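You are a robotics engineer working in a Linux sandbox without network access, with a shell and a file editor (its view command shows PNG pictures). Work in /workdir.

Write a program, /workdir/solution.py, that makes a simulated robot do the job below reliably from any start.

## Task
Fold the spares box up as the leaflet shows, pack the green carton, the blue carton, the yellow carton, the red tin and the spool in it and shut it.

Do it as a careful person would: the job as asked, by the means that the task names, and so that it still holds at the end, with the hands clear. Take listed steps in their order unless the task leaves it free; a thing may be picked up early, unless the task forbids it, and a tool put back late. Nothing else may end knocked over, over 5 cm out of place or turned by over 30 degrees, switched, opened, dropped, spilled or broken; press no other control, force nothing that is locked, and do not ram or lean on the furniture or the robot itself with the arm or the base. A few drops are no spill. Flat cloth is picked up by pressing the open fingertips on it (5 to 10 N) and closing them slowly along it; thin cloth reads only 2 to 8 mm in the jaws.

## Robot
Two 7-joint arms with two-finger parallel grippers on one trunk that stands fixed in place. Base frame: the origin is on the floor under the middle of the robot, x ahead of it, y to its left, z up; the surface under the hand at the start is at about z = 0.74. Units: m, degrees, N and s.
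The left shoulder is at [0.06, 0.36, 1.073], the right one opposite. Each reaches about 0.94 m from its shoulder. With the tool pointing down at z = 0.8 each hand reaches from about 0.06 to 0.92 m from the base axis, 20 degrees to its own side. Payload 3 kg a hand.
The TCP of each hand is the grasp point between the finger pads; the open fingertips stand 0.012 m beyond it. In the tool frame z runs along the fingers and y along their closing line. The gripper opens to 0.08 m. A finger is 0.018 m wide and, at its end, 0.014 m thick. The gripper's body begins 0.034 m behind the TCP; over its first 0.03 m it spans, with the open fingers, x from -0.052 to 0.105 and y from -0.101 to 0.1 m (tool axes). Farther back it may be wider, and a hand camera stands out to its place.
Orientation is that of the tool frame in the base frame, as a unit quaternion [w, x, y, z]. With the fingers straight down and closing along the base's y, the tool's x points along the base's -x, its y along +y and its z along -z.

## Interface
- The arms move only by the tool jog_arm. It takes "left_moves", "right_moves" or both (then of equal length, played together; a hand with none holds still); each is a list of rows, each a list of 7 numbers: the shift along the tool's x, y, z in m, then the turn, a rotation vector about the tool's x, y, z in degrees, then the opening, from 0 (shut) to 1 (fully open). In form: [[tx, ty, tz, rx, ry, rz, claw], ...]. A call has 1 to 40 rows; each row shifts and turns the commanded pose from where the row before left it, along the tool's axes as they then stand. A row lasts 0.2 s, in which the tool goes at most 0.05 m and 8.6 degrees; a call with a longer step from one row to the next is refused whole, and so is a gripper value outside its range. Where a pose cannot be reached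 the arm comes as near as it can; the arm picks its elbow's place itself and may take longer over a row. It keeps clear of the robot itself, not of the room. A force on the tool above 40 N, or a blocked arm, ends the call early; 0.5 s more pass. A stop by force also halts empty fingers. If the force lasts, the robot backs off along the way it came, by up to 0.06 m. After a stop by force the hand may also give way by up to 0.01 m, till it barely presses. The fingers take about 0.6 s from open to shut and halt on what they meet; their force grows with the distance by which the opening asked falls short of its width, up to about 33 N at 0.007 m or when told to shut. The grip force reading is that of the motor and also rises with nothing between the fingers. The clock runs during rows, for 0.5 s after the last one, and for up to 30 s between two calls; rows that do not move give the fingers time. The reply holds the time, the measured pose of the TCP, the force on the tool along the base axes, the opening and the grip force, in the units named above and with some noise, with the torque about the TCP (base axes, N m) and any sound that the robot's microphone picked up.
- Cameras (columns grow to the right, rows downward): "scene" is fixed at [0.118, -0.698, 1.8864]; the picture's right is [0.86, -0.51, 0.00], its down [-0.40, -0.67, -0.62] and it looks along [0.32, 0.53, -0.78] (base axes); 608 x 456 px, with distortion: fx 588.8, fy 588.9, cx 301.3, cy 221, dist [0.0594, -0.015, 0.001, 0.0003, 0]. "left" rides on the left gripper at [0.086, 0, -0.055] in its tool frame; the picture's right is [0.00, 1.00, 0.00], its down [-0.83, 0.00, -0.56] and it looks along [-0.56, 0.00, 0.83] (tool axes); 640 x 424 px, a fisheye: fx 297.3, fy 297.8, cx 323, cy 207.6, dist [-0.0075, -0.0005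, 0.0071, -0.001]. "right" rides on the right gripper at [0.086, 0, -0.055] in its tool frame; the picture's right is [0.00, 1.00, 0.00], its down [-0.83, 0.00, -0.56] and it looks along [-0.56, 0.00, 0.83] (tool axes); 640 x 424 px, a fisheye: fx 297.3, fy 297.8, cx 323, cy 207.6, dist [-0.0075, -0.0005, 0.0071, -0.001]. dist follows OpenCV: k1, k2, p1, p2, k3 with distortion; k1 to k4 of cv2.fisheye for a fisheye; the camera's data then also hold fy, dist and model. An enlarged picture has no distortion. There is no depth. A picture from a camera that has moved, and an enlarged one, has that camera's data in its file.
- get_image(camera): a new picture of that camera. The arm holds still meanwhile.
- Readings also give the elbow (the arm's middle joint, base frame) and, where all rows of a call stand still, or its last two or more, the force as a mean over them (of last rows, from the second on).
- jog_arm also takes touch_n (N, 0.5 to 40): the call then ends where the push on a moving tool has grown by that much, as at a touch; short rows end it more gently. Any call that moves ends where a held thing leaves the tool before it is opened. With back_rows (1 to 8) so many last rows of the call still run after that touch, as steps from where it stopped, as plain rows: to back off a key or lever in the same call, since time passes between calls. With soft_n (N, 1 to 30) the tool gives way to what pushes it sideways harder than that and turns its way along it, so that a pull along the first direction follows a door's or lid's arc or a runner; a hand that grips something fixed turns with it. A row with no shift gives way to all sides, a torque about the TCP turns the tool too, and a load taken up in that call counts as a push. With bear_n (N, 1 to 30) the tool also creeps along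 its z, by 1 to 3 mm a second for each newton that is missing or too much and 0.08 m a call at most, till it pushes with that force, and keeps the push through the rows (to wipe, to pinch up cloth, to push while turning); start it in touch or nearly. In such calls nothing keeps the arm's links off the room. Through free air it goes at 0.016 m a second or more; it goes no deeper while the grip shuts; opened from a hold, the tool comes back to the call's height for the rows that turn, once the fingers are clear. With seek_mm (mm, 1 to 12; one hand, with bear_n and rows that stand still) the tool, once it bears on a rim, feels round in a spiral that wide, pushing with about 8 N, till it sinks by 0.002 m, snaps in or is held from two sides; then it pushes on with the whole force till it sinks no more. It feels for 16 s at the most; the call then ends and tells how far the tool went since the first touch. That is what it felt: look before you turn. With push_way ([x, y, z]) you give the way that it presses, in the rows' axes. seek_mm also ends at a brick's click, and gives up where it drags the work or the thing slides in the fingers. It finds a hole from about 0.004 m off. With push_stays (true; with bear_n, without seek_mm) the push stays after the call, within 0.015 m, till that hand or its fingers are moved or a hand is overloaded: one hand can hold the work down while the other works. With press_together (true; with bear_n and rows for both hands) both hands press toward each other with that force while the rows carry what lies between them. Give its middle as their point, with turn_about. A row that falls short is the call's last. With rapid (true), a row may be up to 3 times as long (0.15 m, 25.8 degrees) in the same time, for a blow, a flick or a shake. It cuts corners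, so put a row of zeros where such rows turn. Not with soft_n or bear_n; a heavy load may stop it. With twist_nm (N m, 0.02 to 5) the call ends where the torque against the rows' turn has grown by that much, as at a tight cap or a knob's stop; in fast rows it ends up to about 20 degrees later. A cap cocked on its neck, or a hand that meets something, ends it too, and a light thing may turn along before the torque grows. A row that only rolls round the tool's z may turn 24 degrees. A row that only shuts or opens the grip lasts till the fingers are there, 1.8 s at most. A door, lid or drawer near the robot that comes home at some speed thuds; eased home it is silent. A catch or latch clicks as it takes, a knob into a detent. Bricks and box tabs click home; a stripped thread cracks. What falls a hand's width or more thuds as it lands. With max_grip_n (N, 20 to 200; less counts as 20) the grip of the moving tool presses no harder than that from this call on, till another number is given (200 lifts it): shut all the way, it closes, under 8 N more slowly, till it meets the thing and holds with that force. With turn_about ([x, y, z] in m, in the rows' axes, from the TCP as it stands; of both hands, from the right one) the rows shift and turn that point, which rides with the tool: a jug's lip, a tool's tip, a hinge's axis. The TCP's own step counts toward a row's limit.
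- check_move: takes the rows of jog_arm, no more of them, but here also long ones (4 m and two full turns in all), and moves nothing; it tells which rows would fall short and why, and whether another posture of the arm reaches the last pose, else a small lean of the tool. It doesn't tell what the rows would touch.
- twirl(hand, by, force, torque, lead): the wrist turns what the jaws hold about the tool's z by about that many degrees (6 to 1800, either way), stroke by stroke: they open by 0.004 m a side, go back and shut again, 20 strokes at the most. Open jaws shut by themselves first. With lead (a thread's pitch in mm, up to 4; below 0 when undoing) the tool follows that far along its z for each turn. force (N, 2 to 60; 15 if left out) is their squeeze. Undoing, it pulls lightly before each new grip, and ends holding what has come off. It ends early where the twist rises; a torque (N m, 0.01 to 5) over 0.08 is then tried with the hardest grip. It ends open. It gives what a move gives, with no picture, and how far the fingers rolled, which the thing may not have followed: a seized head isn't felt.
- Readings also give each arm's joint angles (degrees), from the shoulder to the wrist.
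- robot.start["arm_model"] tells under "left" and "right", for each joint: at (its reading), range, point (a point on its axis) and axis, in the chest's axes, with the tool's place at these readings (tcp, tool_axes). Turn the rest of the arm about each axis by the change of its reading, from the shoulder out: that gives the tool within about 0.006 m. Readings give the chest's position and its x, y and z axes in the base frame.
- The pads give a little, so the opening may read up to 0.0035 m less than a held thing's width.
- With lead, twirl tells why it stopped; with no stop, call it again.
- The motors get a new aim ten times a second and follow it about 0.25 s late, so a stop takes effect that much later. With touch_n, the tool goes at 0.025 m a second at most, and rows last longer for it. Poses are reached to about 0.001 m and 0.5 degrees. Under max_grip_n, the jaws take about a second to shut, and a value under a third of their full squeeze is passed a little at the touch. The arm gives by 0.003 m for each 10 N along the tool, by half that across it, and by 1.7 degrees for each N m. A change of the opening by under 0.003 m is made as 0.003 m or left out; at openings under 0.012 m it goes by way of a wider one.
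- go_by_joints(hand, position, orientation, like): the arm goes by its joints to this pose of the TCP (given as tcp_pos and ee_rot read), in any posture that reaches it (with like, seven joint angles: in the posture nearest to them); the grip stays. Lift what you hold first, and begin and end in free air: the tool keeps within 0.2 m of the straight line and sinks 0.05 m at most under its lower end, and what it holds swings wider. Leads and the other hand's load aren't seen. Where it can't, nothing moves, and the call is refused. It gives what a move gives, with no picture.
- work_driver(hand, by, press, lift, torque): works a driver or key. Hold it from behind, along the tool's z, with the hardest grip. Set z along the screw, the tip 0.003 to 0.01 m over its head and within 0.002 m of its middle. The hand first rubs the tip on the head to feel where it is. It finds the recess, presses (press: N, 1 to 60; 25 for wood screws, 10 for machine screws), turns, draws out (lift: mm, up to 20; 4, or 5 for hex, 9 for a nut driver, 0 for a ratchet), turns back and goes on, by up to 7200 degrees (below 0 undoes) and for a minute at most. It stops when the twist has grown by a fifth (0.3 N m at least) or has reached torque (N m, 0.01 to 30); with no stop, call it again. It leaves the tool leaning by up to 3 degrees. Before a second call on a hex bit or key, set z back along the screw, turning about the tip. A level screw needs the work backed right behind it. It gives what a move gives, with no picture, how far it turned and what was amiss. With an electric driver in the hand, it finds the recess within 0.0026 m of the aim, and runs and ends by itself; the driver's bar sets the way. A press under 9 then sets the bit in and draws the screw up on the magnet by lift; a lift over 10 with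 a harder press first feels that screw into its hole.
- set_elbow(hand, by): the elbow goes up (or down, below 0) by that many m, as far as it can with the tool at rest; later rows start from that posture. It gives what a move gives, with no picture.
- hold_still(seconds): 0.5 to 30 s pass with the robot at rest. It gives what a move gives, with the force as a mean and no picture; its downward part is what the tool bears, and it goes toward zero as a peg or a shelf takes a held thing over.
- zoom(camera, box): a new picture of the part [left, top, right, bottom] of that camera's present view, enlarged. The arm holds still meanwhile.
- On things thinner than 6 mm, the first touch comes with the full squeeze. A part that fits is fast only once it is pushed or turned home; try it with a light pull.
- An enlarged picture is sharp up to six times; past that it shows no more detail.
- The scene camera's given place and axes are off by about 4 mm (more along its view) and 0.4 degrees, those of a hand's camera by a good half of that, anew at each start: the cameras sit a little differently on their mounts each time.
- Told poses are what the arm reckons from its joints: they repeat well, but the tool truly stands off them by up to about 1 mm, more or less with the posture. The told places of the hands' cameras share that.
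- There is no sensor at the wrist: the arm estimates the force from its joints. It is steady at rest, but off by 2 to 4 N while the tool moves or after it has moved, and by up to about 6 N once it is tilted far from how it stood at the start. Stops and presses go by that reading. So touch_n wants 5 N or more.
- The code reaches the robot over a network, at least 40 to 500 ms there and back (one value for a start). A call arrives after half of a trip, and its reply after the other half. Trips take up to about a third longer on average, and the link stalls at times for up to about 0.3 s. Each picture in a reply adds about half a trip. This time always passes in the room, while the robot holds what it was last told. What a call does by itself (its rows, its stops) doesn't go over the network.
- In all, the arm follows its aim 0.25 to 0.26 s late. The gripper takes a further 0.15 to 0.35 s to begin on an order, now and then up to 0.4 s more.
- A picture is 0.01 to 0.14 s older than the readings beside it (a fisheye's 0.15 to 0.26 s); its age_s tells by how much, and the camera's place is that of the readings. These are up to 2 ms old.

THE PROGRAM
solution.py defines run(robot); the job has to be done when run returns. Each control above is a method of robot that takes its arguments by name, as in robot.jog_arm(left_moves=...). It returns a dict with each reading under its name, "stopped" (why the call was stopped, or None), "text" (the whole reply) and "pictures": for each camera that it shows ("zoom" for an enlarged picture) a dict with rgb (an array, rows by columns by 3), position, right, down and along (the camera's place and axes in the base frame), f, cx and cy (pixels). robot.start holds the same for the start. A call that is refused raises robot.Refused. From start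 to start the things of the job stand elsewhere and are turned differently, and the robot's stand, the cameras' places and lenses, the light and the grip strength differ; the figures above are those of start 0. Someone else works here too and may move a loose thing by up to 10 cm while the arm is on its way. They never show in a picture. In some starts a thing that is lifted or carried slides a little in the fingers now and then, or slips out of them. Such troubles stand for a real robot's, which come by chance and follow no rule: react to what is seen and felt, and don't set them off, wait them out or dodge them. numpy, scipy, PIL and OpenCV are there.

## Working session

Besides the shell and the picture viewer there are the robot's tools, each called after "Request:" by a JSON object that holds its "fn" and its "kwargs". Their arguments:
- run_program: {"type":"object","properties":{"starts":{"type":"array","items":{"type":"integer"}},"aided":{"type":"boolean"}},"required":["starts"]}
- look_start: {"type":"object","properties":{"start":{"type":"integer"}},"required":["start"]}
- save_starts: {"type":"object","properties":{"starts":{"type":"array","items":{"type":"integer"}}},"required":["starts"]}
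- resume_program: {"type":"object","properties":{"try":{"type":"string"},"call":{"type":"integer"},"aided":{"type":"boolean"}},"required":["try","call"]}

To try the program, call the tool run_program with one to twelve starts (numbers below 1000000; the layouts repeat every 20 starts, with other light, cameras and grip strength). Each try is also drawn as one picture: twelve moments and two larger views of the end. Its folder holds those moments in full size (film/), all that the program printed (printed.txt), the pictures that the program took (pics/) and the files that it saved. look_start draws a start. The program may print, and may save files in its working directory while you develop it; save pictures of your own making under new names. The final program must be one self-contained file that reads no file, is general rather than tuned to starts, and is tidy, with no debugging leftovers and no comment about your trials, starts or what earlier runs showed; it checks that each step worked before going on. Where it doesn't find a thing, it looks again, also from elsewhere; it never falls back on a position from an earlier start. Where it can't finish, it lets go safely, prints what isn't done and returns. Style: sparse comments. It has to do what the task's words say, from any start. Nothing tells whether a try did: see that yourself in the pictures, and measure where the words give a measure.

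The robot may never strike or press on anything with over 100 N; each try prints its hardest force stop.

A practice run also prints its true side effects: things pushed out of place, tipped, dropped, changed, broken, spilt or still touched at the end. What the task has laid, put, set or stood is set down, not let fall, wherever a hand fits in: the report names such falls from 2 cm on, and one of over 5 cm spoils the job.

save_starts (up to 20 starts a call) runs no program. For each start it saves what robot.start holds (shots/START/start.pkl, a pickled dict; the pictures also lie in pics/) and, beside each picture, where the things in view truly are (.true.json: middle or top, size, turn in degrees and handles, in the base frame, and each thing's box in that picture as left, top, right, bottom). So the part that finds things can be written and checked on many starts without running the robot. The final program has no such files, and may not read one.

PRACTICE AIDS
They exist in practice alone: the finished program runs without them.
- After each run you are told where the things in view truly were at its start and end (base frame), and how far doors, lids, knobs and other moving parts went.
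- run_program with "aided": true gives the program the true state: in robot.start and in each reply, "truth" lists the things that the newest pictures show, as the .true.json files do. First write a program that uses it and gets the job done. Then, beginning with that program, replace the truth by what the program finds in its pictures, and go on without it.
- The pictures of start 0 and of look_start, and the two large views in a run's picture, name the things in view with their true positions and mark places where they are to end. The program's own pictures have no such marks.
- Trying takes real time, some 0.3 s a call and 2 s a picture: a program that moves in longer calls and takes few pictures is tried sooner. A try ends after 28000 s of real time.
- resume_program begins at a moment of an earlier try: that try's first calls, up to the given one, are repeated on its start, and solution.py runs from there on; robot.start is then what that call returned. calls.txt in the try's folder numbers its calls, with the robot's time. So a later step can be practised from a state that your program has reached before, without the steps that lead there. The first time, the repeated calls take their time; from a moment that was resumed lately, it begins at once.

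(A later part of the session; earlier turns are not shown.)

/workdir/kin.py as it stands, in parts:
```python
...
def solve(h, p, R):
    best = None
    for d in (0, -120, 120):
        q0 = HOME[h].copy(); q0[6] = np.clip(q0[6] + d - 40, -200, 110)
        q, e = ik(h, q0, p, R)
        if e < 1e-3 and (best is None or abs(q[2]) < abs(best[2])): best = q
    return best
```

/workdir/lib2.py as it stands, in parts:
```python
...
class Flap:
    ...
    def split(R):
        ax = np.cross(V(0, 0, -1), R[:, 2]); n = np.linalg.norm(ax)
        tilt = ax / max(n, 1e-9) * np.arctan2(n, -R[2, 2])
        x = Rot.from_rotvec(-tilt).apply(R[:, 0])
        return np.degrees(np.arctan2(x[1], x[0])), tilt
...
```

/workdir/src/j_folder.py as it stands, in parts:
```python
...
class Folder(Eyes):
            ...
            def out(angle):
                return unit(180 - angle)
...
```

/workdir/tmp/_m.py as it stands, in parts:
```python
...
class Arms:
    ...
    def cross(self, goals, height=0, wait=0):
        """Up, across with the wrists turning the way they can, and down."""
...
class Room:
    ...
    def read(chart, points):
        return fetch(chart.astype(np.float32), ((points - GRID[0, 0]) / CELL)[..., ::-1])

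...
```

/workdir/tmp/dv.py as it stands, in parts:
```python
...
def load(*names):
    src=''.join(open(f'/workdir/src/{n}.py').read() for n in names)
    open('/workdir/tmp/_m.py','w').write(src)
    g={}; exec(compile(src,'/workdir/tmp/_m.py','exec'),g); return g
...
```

```bash
cd /workdir; for r in 60 61 62 64; do echo == $r; grep "reach" runs/091_start$r/trace.txt | sed 's/ jog / /; s/ t[0-9]* / /; s/out of reach,approached as far as the arm can//; s/ e\[[^]]*\]//g; s/ F\[[^]]*\]//g' | cut -c1-330; done
```

```text
== 60
88 turn_ear:1130<act2:1730 l[83.1,-90.1,49.8] g44 | nfe=83 box[0,1,0] // left hand : row 8 (row 8: joint 5,6 at its end (1 is at the shoulder); short by 0.008 m and 1.0 degrees) Q[[12,40,9,108,-165,-33,78],[23,29,10,140,21,4,-62]]
89 release:232<withdraw:1530 l[84.5,-90.1,52.0] g44 | box[0,1,0] // left hand : row 2 (row 2: joint 5,6 at its end (1 is at the shoulder); short by 0.005 m and 1.0 degrees) Q[[12,39,9,109,-165,-33,78],[23,29,10,140,21,4,-61]]
90 release:232<withdraw:1530 l[86.9,-89.7,58.3] g44 | box[0,1,0] // left hand : row 3 (row 3: joint 5,6 at its end (1 is at the shoulder); short by 0.006 m and 1.0 degrees) Q[[11,38,9,110,-164,-33,77],[23,29,10,140,21,4,-61]]
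91 release:232<withdraw:1530 l[87.3,-89.4,59.9] g44 | box[0,1,0] // left hand : row 1 (row 1: joint 5,6 at its end (1 is at the shoulder); short by 0.003 m and 1.0 degrees) Q[[11,38,9,110,-164,-33,77],[23,29,10,140,21,4,-61]]
94 watch:889<look:936 l[88.8,-89.3,67.5] g44 r[-9.2,167.6,122.0] g80 | box[0,1,0] // left hand : row 1 (row 1: joint 5,6 at its end (1 is at the shoulder); short by 0.03 m and 1.0 degrees) Q[[11,36,9,111,-164,-33,77],[21,9,8,147,18,18,-60]]
95 release:232<withdraw:1530 l[90.2,-89.0,68.6] g80 | box[0,1,0] // left hand : row 1 (row 1: joint 5,6 at its end (1 is at the shoulder); short by 0.003 m and 1.0 degrees) Q[[11,36,10,112,-164,-33,77],[21,8,8,147,18,18,-60]]
96 release:232<withdraw:1530 l[90.9,-88.3,68.5] g80 | box[0,1,0] // left hand : row 1 (row 1: joint 5,6 at its end (1 is at the shoulder); short by 0.004 m and 1.0 degrees) Q[[11,36,10,112,-164,-32,77],[21,8,8,147,18,18,-60]]
97 release:232<withdraw:1530 l[92.0,-88.4,69.7] g80 | box[0,1,0] // left hand : row 1 (row 1: joint 5,6 at its end (1 is at the shoulder); short by 0.004 m and 1.0 degrees) Q[[11,35,10,112,-164,-32,77],[21,8,8,147,18,18,-60]]
100 watch:889<look:936 l[92.9,-88.8,73.1] g80 r[-18.4,195.8,209.0] g80 | box[0,1,0] // left hand : row 1 (row 1: joint 5,6 at its end (1 is at the shoulder); short by 0.032 m and 2.0 degrees) Q[[11,35,9,112,-164,-33,77],[18,-6,6,148,16,32,-60]]
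101 release:232<withdraw:1530 l[94.2,-87.6,74.1] g80 | box[0,1,0] // left hand : row 1 (row 1: joint 5,6 at its end (1 is at the shoulder); short by 0.003 m and 1.0 degrees) Q[[11,35,9,113,-163,-33,77],[18,-6,6,148,16,32,-60]]
102 release:232<withdraw:1530 l[95.0,-88.5,73.9] g80 | box[0,1,0] // left hand : row 1 (row 1: joint 5,6 at its end (1 is at the shoulder); short by 0.004 m and 1.0 degrees) Q[[11,34,10,113,-163,-33,77],[18,-6,6,148,16,32,-60]]
103 release:232<withdraw:1530 l[96.7,-88.2,74.8] g80 | box[0,1,0] // left hand : row 1 (row 1: joint 5,6 at its end (1 is at the shoulder); short by 0.004 m and 1.0 degrees) Q[[11,34,10,113,-163,-32,77],[18,-6,6,148,16,32,-60]]
106 watch:889<look:936 l[96.7,-88.0,77.9] g80 r[-27.8,224.6,293.9] g80 | box[0,1,0] // left hand : row 1 (row 1: joint 5,6 at its end (1 is at the shoulder); short by 0.031 m and 2.0 degrees) Q[[11,34,9,113,-163,-33,77],[16,-18,4,145,12,47,-60]]
107 release:232<withdraw:1530 l[98.0,-88.0,79.1] g80 | box[0,1,0] // left hand : row 1 (row 1: joint 5,6 at its end (1 is at the shoulder); short by 0.003 m and 1.0 degrees) Q[[11,34,9,114,-163,-33,77],[16,-18,4,145,12,47,-60]]
108 release:232<withdraw:1530 l[98.7,-87.1,79.1] g80 | box[0,1,0] // left hand : row 1 (row 1: joint 5,6 at its end (1 is at the shoulder); short by 0.004 m and 1.0 degrees) Q[[11,33,9,114,-163,-33,77],[16,-18,4,145,12,47,-60]]
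109 release:232<withdraw:1530 l[100.1,-87.4,80.0] g80 | box[0,1,0] // left hand : row 1 (row 1: joint 5,6 at its end (1 is at the shoulder); short by 0.004 m and 1.0 degrees) Q[[11,33,10,114,-163,-32,77],[16,-18,4,145,12,47,-60]]
112 watch:889<look:936 l[100.9,-86.4,82.9] g80 r[-37.6,253.0,378.8] g80 | box[0,1,0] // left hand : row 1 (row 1: joint 5,6 at its end (1 is at the shoulder); short by 0.03 m and 2.0 degrees) Q[[11,33,9,114,-163,-33,77],[14,-24,1,138,10,61,-62]]
113 release:232<withdraw:1530 l[101.7,-87.1,83.0] g80 | box[0,1,0] // left hand : row 1 (row 1: joint 5,6 at its end (1 is at the shoulder); short by 0.003 m and 1.0 degrees) Q[[11,32,9,115,-163,-33,77],[14,-24,1,138,10,61,-62]]
114 release:232<withdraw:1530 l[102.4,-86.2,84.2] g80 | box[0,1,0] // left hand : row 1 (row 1: joint 5,6 at its end (1 is at the shoulder); short by 0.004 m and 1.0 degrees) Q[[11,32,9,115,-163,-33,77],[14,-24,1,138,10,61,-62]]
115 release:232<withdraw:1530 l[103.7,-86.7,83.9] g80 | box[0,1,0] // left hand : row 1 (row 1: joint 5,6 at its end (1 is at the shoulder); short by 0.004 m and 1.0 degrees) Q[[11,32,10,115,-163,-33,76],[14,-24,1,138,10,61,-62]]
== 61
21 watch:889<look:936 l[94.7,-21.0,212.4] g80 r[-95.3,37.6,211.9] g80 | box[-1,-1,0] // left hand : row 12 (row 12: the arm would meet the other arm; short by 0.007 m and 4.0 degrees) Q[[18,17,15,116,-6,48,-10],[16,34,8,87,-5,59,-112]]
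262 watch:889<look:936 l[79.1,58.9,211.6] g80 r[-85.9,152.3,212.8] g80 | box[-1,-1,-0] // left hand : row 10 (row 10: the arm would meet the other arm; short by 0.017 m and 5.0 degrees) Q[[-8,38,51,98,-34,60,-6],[26,28,-12,98,7,55,-113]]
353 flatten:1037<crease_wing:1230 l[73.4,188.0,29.1] g28 | nw=146 box[-1,-3,0] // left hand : row 10 (row 10: the arm would meet the other arm; short by 0.006 m and 4.0 degrees) Q[[19,55,31,91,-42,41,41],[8,48,4,93,11,55,-148]]
354 release:232<withdraw:1530 l[74.2,188.2,30.1] g28 | nw=143 box[-1,-3,0] // left hand : row 2 (row 2: the arm would meet the other arm; short by 0.004 m and 0.0 degrees) Q[[19,55,31,91,-42,41,41],[8,48,4,93,11,55,-148]]
355 release:232<withdraw:1530 l[73.6,188.3,32.0] g28 | nw=141 box[-1,-3,0] // left hand : row 2 (row 2: the arm would meet the other arm; short by 0.004 m and 0.0 degrees) Q[[19,55,31,91,-41,41,41],[8,48,4,93,11,55,-148]]
356 release:232<withdraw:1530 l[73.6,188.3,32.0] g28 | box[-1,-3,0] // left hand : row 1 (row 1: the arm would meet the other arm; short by 0.004 m and 0.0 degrees) Q[[19,55,31,91,-41,41,41],[8,48,4,93,11,55,-148]]
== 62
146 turn_ear:1131<act2:1730 r[95.5,23.9,87.4] g44 | box[0,-2,0] // right hand : row 3 (row 3: the arm would meet the other arm; short by 0.014 m and 2.0 degrees) Q[[-13,32,21,133,-6,23,-116],[43,34,18,111,-18,35,19]]
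345 flatten:1037<crease_wing:1230 l[70.6,187.2,26.6] g28 | nw=156 box[0,-1,-0] // left hand : row 11 (row 11: the arm would meet the other arm; short by 0.003 m and 1.0 degrees) Q[[-57,-52,118,143,86,43,-40],[34,34,3,122,30,35,-138]]
346 release:232<withdraw:1530 l[71.5,187.0,28.0] g28 | nw=152 box[0,-1,-0] // left hand : row 2 (row 2: the arm would meet the other arm; short by 0.004 m and 0.0 degrees) Q[[-56,-52,117,143,86,43,-40],[34,34,3,122,30,35,-138]]
347 release:232<withdraw:1530 l[71.5,187.0,28.0] g28 | box[0,-1,-0] // left hand : row 1 (row 1: the arm would meet the other arm; short by 0.004 m and 0.0 degrees) Q[[-56,-52,117,143,86,43,-40],[34,34,3,122,30,35,-138]]
348 release:232<withdraw:1530 l[71.5,187.0,28.0] g28 | box[1,-2,-0] // left hand : row 1 (row 1: the arm would meet the other arm; short by 0.004 m and 0.0 degrees) Q[[-56,-52,117,143,86,43,-40],[34,34,3,122,30,35,-138]]
403 raise_lid:1255<act2:1730 r[0.5,101.4,164.5] g80 | box[-0,-2,-0] // right hand : row 1 (row 1: the arm would meet the other arm; short by 0.007 m and 0.0 degrees) Q[[-3,31,18,132,18,25,-124],[29,36,24,92,163,-33,-181]]
404 raise_lid:1256<act2:1730 r[0.4,277.1,183.1] g80 | bac=26 box[-0,-2,-0] // right hand : row 13 (row 13: joint 5,6 at its end (1 is at the shoulder); short by 0.018 m and 3.0 degrees) Q[[-3,31,18,132,18,25,-124],[1,17,46,124,163,-33,-182]]
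406 withdraw:1531<withdraw:1736 r[1.1,278.2,206.2] g80 | box[-0,-2,-0] // right hand : row 1 (row 1: joint 5,6 at its end (1 is at the shoulder); short by 0.033 m and 1.0 degrees) Q[[-3,31,18,131,18,25,-124],[-7,14,54,125,165,-33,-183]]
409 watch:889<look:936 l[16.7,-56.4,132.6] g80 r[0.6,278.0,206.9] g80 | box[-0,-2,-0] // right hand : row 1 (row 1: joint 5,6 at its end (1 is at the shoulder); short by 0.01 m and 1.0 degrees) Q[[-9,13,20,136,20,40,-124],[-9,14,56,125,165,-33,-183]]
410 release:232<withdraw:1530 r[0.7,277.8,208.0] g80 | box[-0,-2,-0] // right hand : row 1 (row 1: joint 5,6 at its end (1 is at the shoulder); short by 0.003 m and 1.0 degrees) Q[[-9,13,21,135,20,40,-124],[-9,14,56,125,165,-33,-183]]
411 release:232<withdraw:1530 r[0.9,277.8,207.9] g80 | box[-0,-2,-0] // right hand : row 1 (row 1: joint 5,6 at its end (1 is at the shoulder); short by 0.003 m and 1.0 degrees) Q[[-9,13,21,135,20,40,-124],[-9,14,56,125,165,-33,-183]]
412 release:232<withdraw:1530 r[0.7,278.4,208.9] g80 | box[-0,-2,-0] // right hand : row 1 (row 1: joint 5,6 at its end (1 is at the shoulder); short by 0.003 m and 1.0 degrees) Q[[-9,13,21,135,20,40,-124],[-11,14,58,126,165,-32,-184]]
415 watch:889<look:936 l[31.2,-82.0,235.2] g80 r[0.9,278.3,210.1] g80 | box[-0,-2,-0] // right hand : row 1 (row 1: joint 5,6 at its end (1 is at the shoulder); short by 0.021 m and 1.0 degrees) Q[[-12,0,19,134,20,56,-125],[-12,14,58,126,165,-33,-184]]
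417 withdraw:1531<withdraw:1736 r[1.2,279.8,230.8] g80 | box[-0,-2,-0] // right hand : row 1 (row 1: joint 5,6 at its end (1 is at the shoulder); short by 0.032 m and 1.0 degrees) Q[[-12,0,19,134,20,56,-125],[-26,12,72,126,165,-33,-184]]
420 park:190<untwist:196 r[1.1,280.6,231.5] g80 | box[-0,-2,-0] // right hand : row 1 (row 1: joint 5,6 at its end (1 is at the shoulder); short by 0.038 m and 1.0 degrees) Q[[-14,-7,16,127,19,70,-126],[-28,12,75,127,165,-32,-184]]
422 withdraw:1531<withdraw:1736 r[1.4,283.6,251.9] g80 | box[-0,-2,-0] // right hand : row 1 (row 1: joint 5,6 at its end (1 is at the shoulder); short by 0.033 m and 2.0 degrees) Q[[-13,-7,16,127,19,70,-126],[-46,12,93,128,165,-32,-184]]
425 park:190<untwist:196 r[1.6,283.6,252.8] g80 | box[-0,-2,-0] // right hand : row 1 (row 1: joint 5,6 at its end (1 is at the shoulder); short by 0.017 m and 1.0 degrees) Q[[-15,-11,12,118,17,82,-126],[-46,12,93,128,165,-33,-184]]
426 release:232<withdraw:1530 r[1.8,285.4,255.6] g80 | box[-0,-2,-0] // right hand : row 2 (row 2: joint 5,6 at its end (1 is at the shoulder); short by 0.005 m and 1.0 degrees) Q[[-15,-11,12,118,17,82,-126],[-50,13,96,129,165,-33,-184]]
427 release:232<withdraw:1530 r[1.7,285.4,257.5] g80 | box[-0,-2,-0] // right hand : row 2 (row 2: joint 5,6 at its end (1 is at the shoulder); short by 0.006 m and 0.0 degrees) Q[[-15,-11,12,118,17,82,-126],[-51,14,98,129,165,-32,-184]]
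428 release:232<withdraw:1530 r[2.4,285.7,260.1] g80 | box[-0,-2,-0] // right hand : row 2 (row 2: joint 5,6 at its end (1 is at the shoulder); short by 0.006 m and 0.0 degrees) Q[[-15,-11,12,118,17,82,-126],[-52,15,99,129,165,-33,-184]]
== 64
138 turn_ear:1131<act2:1730 l[95.7,23.5,86.9] g44 | box[-1,2,-0] // left hand : row 3 (row 3: joint 6,7 at its end (1 is at the shoulder); short by 0.015 m and 3.0 degrees) Q[[-120,-30,150,122,-150,-33,118],[-8,47,38,118,-40,27,-52]]
139 release:232<withdraw:1530 l[96.3,24.9,96.3] g44 | box[-1,2,-0] // left hand : row 4 (row 4: joint 6,7 at its end (1 is at the shoulder); short by 0.006 m and 1.0 degrees) Q[[-118,-28,149,123,-150,-33,118],[-8,47,38,118,-40,27,-52]]
140 release:232<withdraw:1530 l[96.4,26.2,102.4] g44 | box[-1,2,-0] // left hand : row 3 (row 3: joint 6,7 at its end (1 is at the shoulder); short by 0.006 m and 1.0 degrees) Q[[-118,-27,149,124,-150,-33,117],[-8,47,38,118,-40,27,-52]]
141 release:232<withdraw:1530 l[97.0,27.4,109.1] g44 | box[-1,2,-0] // left hand : row 3 (row 3: joint 6,7 at its end (1 is at the shoulder); short by 0.006 m and 1.0 degrees) Q[[-118,-26,148,124,-150,-33,117],[-8,47,38,118,-40,27,-52]]
144 park:190<untwist:196 l[97.1,28.2,113.2] g44 | box[-1,2,-0] // left hand : row 1 (row 1: joint 6,7 at its end (1 is at the shoulder); short by 0.028 m and 1.0 degrees) Q[[-117,-25,148,125,-150,-33,118],[-19,37,49,125,-33,32,-58]]
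145 release:232<withdraw:1530 l[97.4,29.4,118.9] g44 | box[-1,2,-0] // left hand : row 3 (row 3: joint 6,7 at its end (1 is at the shoulder); short by 0.005 m and 1.0 degrees) Q[[-117,-24,147,125,-150,-34,117],[-19,37,49,125,-33,32,-58]]
146 release:232<withdraw:1530 l[98.2,30.7,124.3] g44 | box[-1,2,-0] // left hand : row 3 (row 3: joint 6,7 at its end (1 is at the shoulder); short by 0.006 m and 1.0 degrees) Q[[-119,-22,149,126,-152,-33,118],[-19,37,49,125,-33,32,-58]]
147 release:232<withdraw:1530 l[99.3,31.7,130.7] g44 | box[-1,2,-0] // left hand : row 3 (row 3: joint 6,7 at its end (1 is at the shoulder); short by 0.006 m and 1.0 degrees) Q[[-118,-21,149,127,-152,-33,118],[-19,37,49,125,-33,32,-58]]
150 park:190<untwist:196 l[99.7,32.1,134.4] g44 | box[-1,2,-0] // left hand : row 1 (row 1: joint 6,7 at its end (1 is at the shoulder); short by 0.031 m and 0.0 degrees) Q[[-117,-20,148,127,-153,-33,119],[-36,26,64,129,-21,39,-67]]
151 release:232<withdraw:1530 l[99.3,33.3,136.5] g44 | box[-1,2,-0] // left hand : row 2 (row 2: joint 6,7 at its end (1 is at the shoulder); short by 0.005 m and 1.0 degrees) Q[[-118,-20,148,127,-152,-33,118],[-36,26,64,129,-21,39,-67]]
152 release:232<withdraw:1530 l[100.4,34.4,139.1] g44 | box[-1,2,-0] // left hand : row 2 (row 2: joint 6,7 at its end (1 is at the shoulder); short by 0.005 m and 0.0 degrees) Q[[-121,-19,151,128,-154,-32,119],[-36,26,64,129,-21,39,-67]]
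153 release:232<withdraw:1530 l[100.4,35.3,145.3] g44 | box[-1,2,-0] // left hand : row 3 (row 3: joint 6,7 at its end (1 is at the shoulder); short by 0.006 m and 1.0 degrees) Q[[-120,-18,151,128,-155,-33,119],[-36,26,64,129,-21,39,-67]]
158 park:190<untwist:196 l[100.2,36.5,148.9] g44 | box[-1,2,-0] // left hand : row 1 (row 1: joint 6,7 at its end (1 is at the shoulder); short by 0.027 m and 1.0 degrees) Q[[-120,-17,150,128,-155,-33,119],[11,-30,-23,156,-14,53,-109]]
159 release:232<withdraw:1530 l[101.7,36.7,153.8] g44 | box[-1,2,-0] // left hand : row 3 (row 3: joint 6,7 at its end (1 is at the shoulder); short by 0.006 m and 1.0 degrees) Q[[-120,-16,150,129,-155,-33,118],[11,-30,-23,156,-14,53,-109]]
160 release:232<withdraw:1530 l[101.3,37.9,156.6] g44 | box[-1,2,-0] // left hand : row 2 (row 2: joint 6,7 at its end (1 is at the shoulder); short by 0.005 m and 0.0 degrees) Q[[-120,-15,150,129,-154,-33,118],[11,-30,-23,156,-14,53,-109]]
161 release:232<withdraw:1530 l[101.8,38.0,159.6] g44 | box[-1,2,-0] // left hand : row 2 (row 2: joint 6,7 at its end (1 is at the shoulder); short by 0.005 m and 0.0 degrees) Q[[-120,-15,150,129,-155,-33,118],[11,-30,-23,156,-14,53,-109]]
164 park:190<untwist:196 l[102.3,38.9,162.6] g44 | box[-1,2,-0] // left hand : row 1 (row 1: joint 6,7 at its end (1 is at the shoulder); short by 0.033 m and 1.0 degrees) Q[[-120,-14,149,130,-155,-33,118],[10,-35,-23,146,-14,68,-113]]
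165 release:232<withdraw:1530 l[103.2,40.2,167.5] g44 | box[-1,2,-0] // left hand : row 3 (row 3: joint 6,7 at its end (1 is at the shoulder); short by 0.006 m and 1.0 degrees) Q[[-119,-13,149,130,-155,-33,118],[10,-35,-23,146,-14,68,-113]]
166 release:232<withdraw:1530 l[103.4,40.7,169.7] g44 | box[-1,2,-0] // left hand : row 2 (row 2: joint 6,7 at its end (1 is at the shoulder); short by 0.005 m and 0.0 degrees) Q[[-119,-12,149,131,-155,-33,118],[10,-35,-23,146,-14,68,-113]]
167 release:232<withdraw:1530 l[104.1,41.6,172.3] g44 | box[-1,2,-0] // left hand : row 2 (row 2: joint 6,7 at its end (1 is at the shoulder); short by 0.006 m and 0.0 degrees) Q[[-124,-11,153,131,-156,-33,118],[10,-35,-23,146,-14,68,-113]]
```

```bash
cd /workdir
cat kin.py; head -c 700 runs/091_start60/calls.txt; sed -n 1,26p runs/091_start60/texts.txt | cut -c1-200; python3 -c "
import pickle; s=pickle.load(open('shots/0/start.pkl','rb')); m=s['arm_model']['left']
print(m)"
```

```text
from lib1 import *
M = pickle.load(open('/workdir/shots/8/start.pkl', 'rb'))['arm_model']
CH = V(0, 0, 1.073)
def fk(h, q):
    m = M[h]; R = np.eye(3); t = np.zeros(3); pts = []; axs = []
    for i in range(7):
        a = np.array(m['axis'][i]); a /= np.linalg.norm(a); p = np.array(m['point'][i])
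        pts.append(R @ p + t + CH); axs.append(R @ a)
        r = cv2.Rodrigues(a * np.radians(q[i] - m['at'][i]))[0]
        t = R @ (p - r @ p) + t; R = R @ r
    return R @ np.array(m['tcp']) + t + CH, R @ np.array(m['tool_axes']).T, np.array(pts), np.array(axs)
def ik(h, q, p, R, it=60):
    q = np.array(q, float); rg = np.array(M[h]['range'])
    for _ in range(it):
        P, Q, pts, axs = fk(h, q)
        e = np.r_[p - P, 0.3 * cv2.Rodrigues(R @ Q.T)[0].ravel()]
        if np.linalg.norm(e) < 2e-4: break
        J = np.vstack([np.cross(axs, P - pts).T, 0.3 * axs.T])
        dq = J.T @ np.linalg.solve(J @ J.T + 1e-4 * np.eye(6), e)
        dq *= min(1, 0.15 / np.abs(dq).max())
        q = np.clip(q + np.degrees(dq), rg[:, 0], rg[:, 1])
    return q, np.linalg.norm(e)
def spheres(h, q):
    P, R, pts, axs = fk(h, q)
    out = []
    def cap(a, b, r, n=5):
        for s in np.linspace(0, 1, n): out.append([*(a + s * (b - a)), r])
    T = lambda x, y, z: P + R @ V(x, y, z) / 1000
    cap(T(0, -80, -55), T(0, 80, -55), 0.023, 9); cap(T(0, -75, -88), T(0, 75, -88), 0.025, 9)
    cap(T(-40, 0, -55), T(-40, 0, -70), 0.018, 2); cap(T(93, 0, -65), T(30, 0, -92), 0.018, 4)
    cap(T(0, 0, -145), T(0, 0, -250), 0.046); cap(T(0, 0, 0), T(0, 0, -20), 0.02, 2)
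    cap(T(-30, 30, -135), T(-52, 52, -135), 0.025, 2); cap(T(30, 30, -135), T(52, 52, -135), 0.0, 2)
    w = pts[5]; a6 = axs[5]; a5 = (w - pts[3]); a5 = axs[4] * np.sign(axs[4] @ a5)
    sg = SG[h]
    cap(w - 0.02 * sg * a6, w + 0.07 * sg * a6, 0.052, 4); cap(w, T(0, 0, -207), 0.05, 3)
    cap(w + 0.085 * sg * a6 - 0.05 * a5, w + 0.06 * sg * a6 - 0.2 * a5, 0.03); cap(w - 0.2 * a5, w - 0.36 * a5, 0.06)
    cap(pts[3] - 0.06 * axs[3], pts[3] + 0.06 * axs[3], 0.06, 3); cap(pts[2], pts[0], 0.06, 6)
    return np.array(out)
SG = {'left': 1, 'right': 1}
def clear(ql, qr):
    a, b = spheres('left', ql), spheres('right', qr)
    d = np.linalg.norm(a[:, None, :3] - b[None, :, :3], axis=-1) - a[:, None, 3] - b[None, :, 3]
    return d.min(), np.unravel_index(d.argmin(), d.shape)
HOME = {h: np.array(M[h]['at']) for h in M}
if __name__ == '__main__':
    ql = [12.6, 46.5, 16.1, 99.4, -1.8, 45.4, -134.0]; qr = [28.6, 29.6, 11.0, 129.5, -14.6, 22.1, 32.0]
    for sl in (1, -1):
        for sr in (1, -1):
            SG.update(left=sl, right=sr); print(sl, sr, clear(ql, qr))
    for h, q in (('left', ql), ('right', qr), ('left', [20.3, 6.9, 30.9, 139.6, -6.3, 34.6, 76.2]), ('right', [1.2, 47.0, 29.3, 110.2, 9.4, 26.0, -96.3])):
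        P, R, pts, axs = fk(h, q); print(P.round(4), ik(h, HOME[h], P, R)[0].round(1), q, axs[5].round(2))
def tool(yaw, cam, ld=0, lean=0):
    return Rz(yaw + ld) @ Ry(lean) @ Rz(cam - ld + 180) @ DOWN
def solve(h, p, R):
    best = None
    for d in (0, -120, 120):
        q0 = HOME[h].copy(); q0[6] = np.clip(q0[6] + d - 40, -200, 110)
        q, e = ik(h, q0, p, R)
        if e < 1e-3 and (best is None or abs(q[2]) < abs(best[2])): best = q
    return best
1 2.6 s jog_arm
2 2.8 s get_image
3 3.0 s get_image
4 5.6 s jog_arm
5 5.7 s get_image
6 6.0 s get_image
7 16.9 s jog_arm
8 17.0 s get_image
9 17.3 s get_image
10 21.6 s jog_arm
11 21.7 s get_image
12 21.9 s get_image
13 24.3 s jog_arm
14 27.8 s jog_arm
15 29.9 s jog_arm
16 31.6 s jog_arm
17 32.6 s jog_arm
18 32.8 s get_image
19 34.1 s jog_arm
20 35.4 s jog_arm
21 37.8 s jog_arm
22 39.5 s jog_arm
23 40.9 s jog_arm
24 42.6 s jog_arm
25 43.4 s jog_arm
26 45.7 s jog_arm
27 47.4 s jog_arm
28 48.8 s jog_arm
29 49.9 s jog_arm
30 51.1 s jog_arm
31 52.8 s jog_arm
32 53.6 s jog_arm
33 55.9 s jog_arm
34 57.5 s jog_arm
35 59.0 s jog_arm
36 67.1 s jog_arm
37 68.7 s jog_arm
38 69.8 s jog_arm
39 71.9 s jog1 jog_arm {} t: 2.6
left_tcp_pos: [0.5399, 0.2599, 1.0797]
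left_ee_rot: [-0.001, 0.087, 0.996, 0.001]
left_contact_force: [0.2, -0.2, 0.4]
left_mean force: [0.36, -0.51, 0.49]
left_torque: [-0.14, 0.08, -0.02]
left_finger_gap: 0.0801
left_grasp_force: 0.1
left_joint angles: [5.8, -10.1, 5.7, 128.7, 1.0, 61.4, 1.0]
left_elbow: [0.0842, 0.349, 1.3989]
right_tcp_pos: [0.5401, -0.2601, 1.0795]
right_ee_rot: [0.0, -0.087, 0.996, 0.0]
right_contact_force: [-0.2, 0.3, 0.7]
right_mean force: [-0.35, 0.06, 0.84]
right_torque: [0.09, 0.14, -0.01]
right_finger_gap: 0.0801
right_grasp_force: 0.1
right_joint angles: [12.9, -10.1, -1.1, 128.8, -0.3, 61.3, 1.9]
right_elbow: [0.085, -0.356, 1.3991]
left joints allow a turn about the tool's z of: [210.0, -120.0]
right joints allow a turn about the tool's z of: [120.0, -210.0]
chest position: [0.0001, 0.0002, 1.073]
chest axes: [[1.0, 0.0, 0.0], [0.0, 1.0, 0.0], [0.0, 0.0, 1.0]]
2 get_image {'camera': 'left'} taken
3 get_image {'camera': 'right'} taken
4 jog_arm {} t: 5.6
{'at': [5.23, -7.17, 3.9, 133.15, 0.62, 54.04, 8.78], 'range': [[-164.0, 164.0], [-99.0, 99.0], [-164.0, 164.0], [6.0, 174.0], [-164.0, 164.0], [-33.0, 179.0], [-209.0, 119.0]], 'point': [[0.06, 0.36, 0.0], [0.06, 0.36, 0.0], [0.0207, 0.3636, 0.3135], [0.1015, 0.3506, 0.3238], [0.4564, 0.2951, 0.1649], [0.4564, 0.2951, 0.1649], [0.5433, 0.2817, 0.0578]], 'axis': [[0.0, 0.0, -1.0], [0.0912, 0.9958, 0.0], [0.1243, -0.0114, -0.9922], [0.1581, 0.9874, 0.0085], [-0.7997, 0.123, 0.5877], [0.1518, 0.9884, -0.0003], [0.0005, 0.0002, 1.0]], 'slides': [False, False, False, False, False, False, False], 'tcp': [0.5433, 0.2817, -0.0422], 'tool_axes': [[-1.0, -0.0007, 0.0005], [-0.0007, 1.0, -0.0002], [-0.0005, -0.0002, -1.0]]}
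```

```bash
cd /workdir && cat > tmp/ik.py <<'EOF'
import re, glob, pickle, numpy as np, cv2, ast
from scipy.spatial.transform import Rotation as Ro
M = pickle.load(open('/workdir/shots/0/start.pkl','rb'))['arm_model']; CH=np.array([0,0,1.073])
def fk(h,q):
    m=M[h]; R=np.eye(3); t=np.zeros(3); pts=[]; axs=[]
    for i in range(7):
        a=np.array(m['axis'][i]); a/=np.linalg.norm(a); p=np.array(m['point'][i])
        pts.append(R@p+t+CH); axs.append(R@a)
        r=cv2.Rodrigues(a*np.radians(q[i]-m['at'][i]))[0]; t=R@(p-r@p)+t; R=R@r
    return R@np.array(m['tcp'])+t+CH, R@np.array(m['tool_axes']).T, np.array(pts), np.array(axs)
def jac(h,q,w=1.):
    P,R,pts,axs=fk(h,q); return P,R,np.vstack([np.cross(axs,P-pts).T,w*axs.T])
def calls(run):
    s=open(f'/workdir/runs/{run}/texts.txt').read(); out=[]
    for blk in re.split(r'\n(?=\d+ [a-z_]+ \{)',s):
        m=re.match(r'(\d+) (\w+) (\{.*?\})',blk)
        q=re.findall(r'(left|right)_joint angles: (\[.*?\])',blk)
        if len(q)==2: out.append((int(m[1]),m[2],float(re.search(r't: ([\d.]+)',blk)[1]),{h:np.array(ast.literal_eval(v)) for h,v in q},'out of reach' in blk))
    return out
def track(h,q,p1,R1,n=12,W=None):
    p0,R0,_=jac(h,q); rv=Ro.from_matrix(R1@R0.T).as_rotvec(); q=q.copy(); W=np.ones(7) if W is None else W
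    for s in np.linspace(0,1,n+1)[1:]:
        p,R=p0+s*(p1-p0),Ro.from_rotvec(s*rv).as_matrix()@R0
        for _ in range(2):
            P,Q,J=jac(h,q); e=np.r_[p-P,cv2.Rodrigues(R@Q.T)[0].ravel()]
            q+=np.degrees(W*(J.T@np.linalg.solve((J*W)@J.T+1e-6*np.eye(6),e)))
    return q
if __name__=='__main__':
    rows=[]
    for run in ('091_start61','091_start62','079_start47'):
        C=calls(run)
        for a,b in zip(C,C[1:]):
            if b[1]!='jog_arm' or b[4] or a[4]: continue
            for h in M:
                p0,R0,J=jac(h,a[3][h]); p1,R1,J=jac(h,b[3][h]); d=np.linalg.norm(p1-p0); ang=np.degrees(Ro.from_matrix(R1@R0.T).magnitude())
                if d<0.002 and ang<1 and abs(b[3][h]-a[3][h]).max()<0.5: continue
                if ang>100: continue
                q=track(h,a[3][h],p1,R1); n=np.linalg.svd(J)[2][-1]; n*=np.sign(n[2])
                rows.append((run[-2:],b[0],h,d*1000,ang,b[2]-a[2],a[3][h][2],(q-a[3][h])[2],(b[3][h]-a[3][h])[2],(b[3][h]-q)@n))
    pickle.dump(rows,open('/workdir/tmp/rows.pkl','wb'))
    for r in rows[:70]: print(*r[:3],*[f'{x:7.1f}' for x in r[3:]])
    print(np.percentile([abs(r[-1]) for r in rows],[50,75,90,99]))
EOF
python3 tmp/ik.py
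```

```text
Traceback (most recent call last):
  File "/workdir/tmp/ik.py", line 31, in <module>
    C=calls(run)
  File "/workdir/tmp/ik.py", line 14, in calls
    s=open(f'/workdir/runs/{run}/texts.txt').read(); out=[]
      ~~~~^^^^^^^^^^^^^^^^^^^^^^^^^^^^^^^^^^
FileNotFoundError: [Errno 2] No such file or directory: '/workdir/runs/079_start47/texts.txt'
```

```bash
cd /workdir && sed -i "s/'079_start47'/'091_start64'/" tmp/ik.py && python3 tmp/ik.py | awk 'NR<=48 || NR>70'
```

```text
61 4 left   188.0     9.8     3.2     5.1     8.4     8.6     0.4
61 4 right   187.3    10.1     3.2     4.8     8.5     8.7     0.4
61 7 left   382.9    87.8    11.2    13.7     0.4    -1.0    -2.1
61 7 right   361.7    92.3    11.2    13.5    -9.6   -11.0    -2.0
61 10 left   123.5     0.1     3.6    12.7    -2.0    -1.8     0.3
61 10 right   138.6     0.1     3.6     2.5    -1.5    -2.4    -1.6
61 11 left    72.2     0.1     3.6    10.9    -1.3    -1.2     0.3
61 11 right    71.2     0.0     3.6     0.1    -0.0     0.3     0.7
61 12 left     4.4     0.1     3.9     9.7    -0.0     0.0     0.0
61 12 right     4.7     0.2     3.9     0.4     0.0     0.1     0.1
61 13 left    23.1    16.2     8.7     9.7     2.9     3.0     0.3
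61 13 right    93.9    16.3     8.7     0.5    -2.6    -2.2     1.0
61 14 left    15.3    15.3     8.6    12.7     2.9     3.1     0.3
61 14 right    94.1    15.6     8.6    -1.7    -2.4    -3.3    -2.4
61 15 left     0.5     1.1     1.1    15.8     0.1     0.1    -0.0
61 15 right     5.7     0.8     1.1    -5.0    -0.0     0.0     0.1
61 16 left     6.5     0.2     2.1    15.9     0.3     0.3     0.0
61 16 right     7.0     0.4     2.1    -5.0    -0.5    -0.5     0.1
61 17 left    69.6     0.1     1.3    16.2     2.2     2.3     0.2
61 17 right    68.5     0.1     1.3    -5.5    -3.2    -2.8     0.7
61 18 left   122.6     5.5     2.5    18.5     2.5     2.9     0.6
61 18 right   138.4     5.8     2.5    -8.3    -0.1     0.6     1.0
61 23 left    66.4     0.6     1.2    15.5    -0.4    -0.3     0.1
61 24 right    24.5     0.2     2.4     7.5     0.2     0.3     0.1
61 25 right    68.5     0.2     1.1     7.8    -0.2     0.1     0.5
61 26 left   106.2    24.0     2.7    15.2     0.1     0.9     1.1
61 26 right   103.4    19.6     2.7     7.9     2.7     3.2     0.8
61 29 left    50.2     0.4     3.1    16.1    -1.0    -1.1    -0.1
61 29 right   143.3    19.9     3.1    11.1     5.7     4.2    -2.3
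61 30 right    70.6     0.2     3.6    15.3    -0.8    -0.4     0.7
61 31 right     4.2     0.2     2.1    14.9    -0.1    -0.1     0.0
61 33 left     2.4     0.1     1.8    15.1    -0.1    -0.1     0.0
61 35 left   100.5     0.1     1.6    15.0    -3.2    -3.2    -0.1
61 36 left    46.4     0.2     1.1    11.8    -2.2    -3.4    -2.8
61 37 left     4.9     0.1     2.5     8.4    -0.3    -0.3    -0.1
61 39 left     7.7     0.3     1.5     8.2     0.1     0.1    -0.0
61 42 left     2.5     0.4     2.3     8.3     0.1     0.1    -0.0
61 43 left     1.8     0.2     1.7     8.4     0.1     0.1    -0.0
61 45 left    23.3     0.3     1.5     8.5     0.9     0.9    -0.1
61 45 right     3.4     0.4     1.5    14.7    -0.2    -0.2     0.0
61 46 left    26.2     1.0     1.1     9.4    -1.1    -1.1    -0.1
61 47 left     2.8     0.1     1.3     8.3    -0.0     0.0     0.0
61 48 left     2.3     0.1     1.7     8.3     0.0     0.0    -0.0
61 50 left     6.0     0.2     2.2     8.3    -0.0     0.0     0.0
61 51 left     2.9     0.0     1.7     8.3     0.0     0.0    -0.1
61 52 left     0.6     0.4     1.7     8.3    -0.0     0.0     0.0
61 53 left    65.4    20.6     8.1     8.3   -13.8   -13.7     1.0
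61 54 left    45.1    12.5     1.8    -5.4    11.5    11.3    -0.4
[ 0.57282189  1.5937713   5.09064099 45.48983911]
```

```bash
cd /workdir && cat > tmp/ev.py <<'EOF'
from ik import *
V=lambda *a: np.array(a,float)
def events():
    E=[]
    for f in sorted(glob.glob('/workdir/runs/*/trace.txt')):
        last=None
        for l in open(f):
            m=re.search(r'Q(\[\[.*?\]\])',l)
            if m and 'would meet' in l:
                q=np.array(ast.literal_eval(m[1]),float)
                if last is None or abs(q-last).max()>4: E.append((f.split('/')[-2],l.split()[0],'other' if 'other arm' in l else 'body',re.search(r'// (\w+) hand',l)[1],q))
                last=q
    return E
def caps(h,q,sg=1):
    P,R,pts,axs=fk(h,q); T=lambda x,y,z: P+R@V(x,y,z)/1000; w=pts[5]; a6=axs[5]; a5=-axs[4]
    return {'hand':(T(0,-80,-60),T(0,80,-60),.025),'cam':(T(93,0,-65),T(-40,0,-62),.02),'l7':(T(0,0,-140),T(0,0,-250),.046),'fing':(T(0,0,0),T(0,0,-40),.02),
            'l6':(w-0.02*sg*a6,w+0.07*sg*a6,.052),'l67':(w,T(0,0,-207),.05),'l5a':(w+.085*sg*a6-.05*a5,w+.06*sg*a6-.2*a5,.03),'l5b':(w-.2*a5,w-.36*a5,.06),
            'elb':(pts[3]-.06*axs[3],pts[3]+.06*axs[3],.06),'up':(pts[2],pts[0],.06)}
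S=np.linspace(0,1,9)[:,None]
def clear(ql,qr):
    A,B=caps('left',ql),caps('right',qr)
    pa,pb=(np.array([a+S*(b-a) for a,b,r in X.values()]) for X in (A,B)); ra,rb=(np.array([r for a,b,r in X.values()]) for X in (A,B))
    d=np.linalg.norm(pa[:,None,:,None]-pb[None,:,None,:],axis=-1).min((2,3))-ra[:,None]-rb
    i,j=np.unravel_index(d.argmin(),d.shape); return round(d.min()*1000),list(A)[i],list(B)[j]
if __name__=='__main__':
    for e in events(): print(*e[:4],clear(*e[4]),e[4].astype(int).tolist() if e[2]=='body' else '')
    N=[]
    for f in glob.glob('/workdir/runs/091*/texts.txt'):
        for c in calls(f.split('/')[-2]):
            if not c[4]: N.append((clear(c[3]['left'],c[3]['right']),f.split('/')[-2],c[0]))
    N.sort()
    for n in N[:40:2]: print(n)
EOF
cd tmp && python3 ev.py
```

```text
Traceback (most recent call last):
  File "/workdir/tmp/ev.py", line 26, in <module>
    for e in events(): print(*e[:4],clear(*e[4]),e[4].astype(int).tolist() if e[2]=='body' else '')
             ~~~~~~^^
  File "/workdir/tmp/ev.py", line 10, in events
    q=np.array(ast.literal_eval(m[1]),float)
ValueError: setting an array element with a sequence. The requested array has an inhomogeneous shape after 1 dimensions. The detected shape was (3,) + inhomogeneous part.
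```

```bash
cd /workdir/tmp && sed -i "s/q=np.array(ast.literal_eval(m\[1\]),float)/q=np.array([x for x in ast.literal_eval(m[1]) if len(x)==7],float)/" ev.py && python3 ev.py
```

```text
066_start45 371 other right (47, 'cam', 'cam') 
067_start45 380 other right (37, 'cam', 'cam') 
067_start45 405 other right (39, 'cam', 'cam') 
068_start45 410 other right (-8, 'fing', 'l5b') 
084_start51 160 other right (-41, 'cam', 'l5b') 
089_start49 484 body right (0, 'cam', 'l5a') [[-12, 21, 40, 126, -29, 29, 23], [-13, 94, 85, 70, -89, 84, -97]]
089_start49 534 other left (14, 'l67', 'l6') 
089_start49 577 other left (7, 'l67', 'l6') 
089_start49 622 other left (12, 'l67', 'l6') 
089_start49 665 other left (4, 'l67', 'l6') 
091_start61 21 other left (12, 'l67', 'l6') 
091_start61 262 other left (13, 'l67', 'l6') 
091_start61 353 other left (18, 'l67', 'l6') 
091_start62 146 other right (8, 'hand', 'l5b') 
091_start62 345 other left (10, 'l67', 'l6') 
091_start62 403 other right (-93, 'l7', 'l5b') 
((-94, 'l7', 'l5b'), '091_start62', 402)
((-75, 'hand', 'l5b'), '091_start62', 233)
((-47, 'l7', 'l5b'), '091_start62', 407)
((-42, 'fing', 'l5b'), '091_start64', 97)
((-37, 'cam', 'l5b'), '091_start62', 408)
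((-29, 'cam', 'l5b'), '091_start62', 235)
((-27, 'cam', 'l5b'), '091_start62', 236)
((-26, 'hand', 'l5b'), '091_start61', 155)
((-23, 'fing', 'l5b'), '091_start64', 96)
((-18, 'cam', 'l5b'), '091_start62', 239)
((-14, 'cam', 'l5b'), '091_start61', 417)
((-13, 'hand', 'l5b'), '091_start62', 168)
((-9, 'l6', 'l6'), '091_start62', 282)
((-8, 'fing', 'l5b'), '091_start64', 99)
((-5, 'l6', 'l6'), '091_start62', 281)
((-3, 'hand', 'l5b'), '091_start62', 147)
((-3, 'l6', 'l6'), '091_start62', 279)
((-2, 'l6', 'l6'), '091_start62', 269)
((-2, 'l6', 'l6'), '091_start62', 272)
((-2, 'l6', 'l6'), '091_start62', 277)
```

```bash
cd /workdir/tmp && python3 -c "
from ik import *
print(M['right']['axis'], M['right']['range'])" && python3 - <<'EOF'
import re
s=open('/workdir/tmp/ev.py').read()
s=s.replace("a5=-axs[4]","a5=axs[4]*np.sign(axs[4]@(w-pts[3])); sg=SG[h]; a6=a6*np.sign(a6@M[h]['axis'][5])*0+a6")
s=s.replace("def caps(","SG={'left':1,'right':1}\ndef caps(")
s=s[:s.index("if __name__")]+'''if __name__=='__main__':
    E=[e for e in events() if e[2]=='other']
    C=[(f.split('/')[-2],c) for f in glob.glob('/workdir/runs/091*/texts.txt') for c in calls(f.split('/')[-2]) if not c[4]]
    for sl in (1,-1):
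      for sr in (1,-1):
        SG.update(left=sl,right=sr); print(sl,sr,[clear(*e[4]) for e in E][3:])
        print('   ',sorted(clear(c[3]['left'],c[3]['right']) for r,c in C)[:24:3])
'''
open('/workdir/tmp/ev.py','w').write(s)
EOF
python3 ev.py | tr -d "'"
```

```text
[[0.0, 0.0, 1.0], [-0.4871, 0.8734, 0.0], [-0.035, -0.0195, 0.9992], [-0.5533, 0.8329, -0.0031], [0.6318, 0.4173, -0.6532], [-0.5505, 0.8348, 0.0008], [-0.0023, -0.0005, -1.0]] [[-164.0, 164.0], [-99.0, 99.0], [-164.0, 164.0], [6.0, 174.0], [-164.0, 164.0], [-33.0, 179.0], [-209.0, 119.0]]
1 1 [(63, l6, cam), (3, hand, l7), (14, l67, l6), (7, l67, l6), (12, l67, l6), (4, l67, l6), (12, l67, l6), (13, l67, l6), (13, l7, l5a), (49, l6, l7), (10, l67, l6), (65, l6, cam)]
    [(-9, l6, l6), (-3, l6, l6), (-2, l6, l6), (-2, l6, l6), (-1, l6, l6), (0, l6, l6), (4, l67, l6), (10, l67, l6)]
1 -1 [(63, l6, cam), (3, hand, l7), (52, cam, cam), (38, cam, cam), (46, cam, cam), (30, cam, cam), (62, l67, l6), (62, l67, l6), (45, l67, l6), (49, l6, l7), (45, cam, cam), (63, l5b, l6)]
    [(14, cam, cam), (19, fing, cam), (31, cam, cam), (34, cam, cam), (39, cam, cam), (39, cam, cam), (40, l6, l6), (41, cam, cam)]
-1 1 [(15, l6, cam), (3, hand, l7), (14, l67, l6), (7, l67, l6), (12, l67, l6), (4, l67, l6), (12, l67, l6), (13, l67, l6), (13, l7, l5a), (13, l6, l7), (10, l67, l6), (17, l6, cam)]
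    [(4, l67, l6), (10, l67, l6), (12, l67, l6), (14, cam, cam), (15, cam, cam), (16, l67, l5a), (17, l6, cam), (18, l6, cam)]
-1 -1 [(15, l6, cam), (3, hand, l7), (52, cam, cam), (38, cam, cam), (46, cam, cam), (30, cam, cam), (62, l67, l6), (62, l67, l6), (45, l67, l6), (13, l6, l7), (45, cam, cam), (16, l5a, l6)]
    [(12, l6, l67), (15, l6, l7), (17, l6, cam), (19, fing, cam), (19, l6, l67), (26, l6, l67), (26, l6, l7), (28, l6, l67)]
```

```bash
which gcc cc g++ clang tcc; python3 -c "import numba" ; python3 -c "import mujoco"; cd /workdir; python3 - <<'EOF'
import glob,json
for d in sorted(glob.glob('shots/*'),key=lambda s:int(s.split('/')[1])):
    T={}
    for f in glob.glob(d+'/pics/*.true.json'):
        j=json.load(open(f)); j=j if isinstance(j,list) else j.get('things',j)
        T.update({t['name']:t for t in j})
    g=lambda n:(f"{T[n]['centre'][0]*1000:.0f},{T[n]['centre'][1]*1000:.0f},{T[n].get('yaw',0):.0f}" if n in T else '-')
    print(d[6:],'box',g('spares box'),'grey',g('grey spares tray'),'black',g('black spares tray'),'leaf',g('spares box leaflet'))
EOF
```

```text
0 box 517,30,162 grey - black - leaf -
1 box 690,-71,-178 grey 613,319,21 black 609,-477,-149 leaf -
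2 box 486,154,174 grey 434,445,86 black - leaf -
3 box 635,59,173 grey 745,403,-73 black 593,-377,-73 leaf -
4 box 500,116,24 grey - black - leaf -
5 box 562,105,-176 grey 505,458,46 black - leaf -
6 box 597,-31,148 grey 557,267,-99 black - leaf -
7 box 625,47,169 grey - black - leaf -
8 box 547,23,-160 grey 515,371,-111 black - leaf -
9 box 661,51,179 grey - black - leaf -
10 box 493,60,-176 grey 587,343,101 black 492,-341,-91 leaf -
11 box 587,18,-175 grey 689,386,-164 black - leaf -
12 box 567,47,158 grey - black - leaf 862,-61,-103
13 box 438,39,173 grey 574,403,-159 black - leaf 814,-5,-78
14 box 552,31,-176 grey 614,409,175 black - leaf -
15 box 591,8,154 grey 682,416,93 black - leaf -
16 box 488,143,-173 grey 470,505,47 black - leaf -
17 box 598,43,-152 grey 555,416,83 black - leaf -
18 box 594,59,152 grey 547,455,174 black 581,-314,-108 leaf -
19 box 566,-16,155 grey - black - leaf -which: no gcc in (/usr/local/sbin:/usr/local/bin:/usr/sbin:/usr/bin:/sbin:/bin)
which: no cc in (/usr/local/sbin:/usr/local/bin:/usr/sbin:/usr/bin:/sbin:/bin)
which: no g++ in (/usr/local/sbin:/usr/local/bin:/usr/sbin:/usr/bin:/sbin:/bin)
which: no clang in (/usr/local/sbin:/usr/local/bin:/usr/sbin:/usr/bin:/sbin:/bin)
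which: no tcc in (/usr/local/sbin:/usr/local/bin:/usr/sbin:/usr/bin:/sbin:/bin)
Traceback (most recent call last):
  File "<string>", line 1, in <module>
    import numba
ModuleNotFoundError: No module named 'numba'
```

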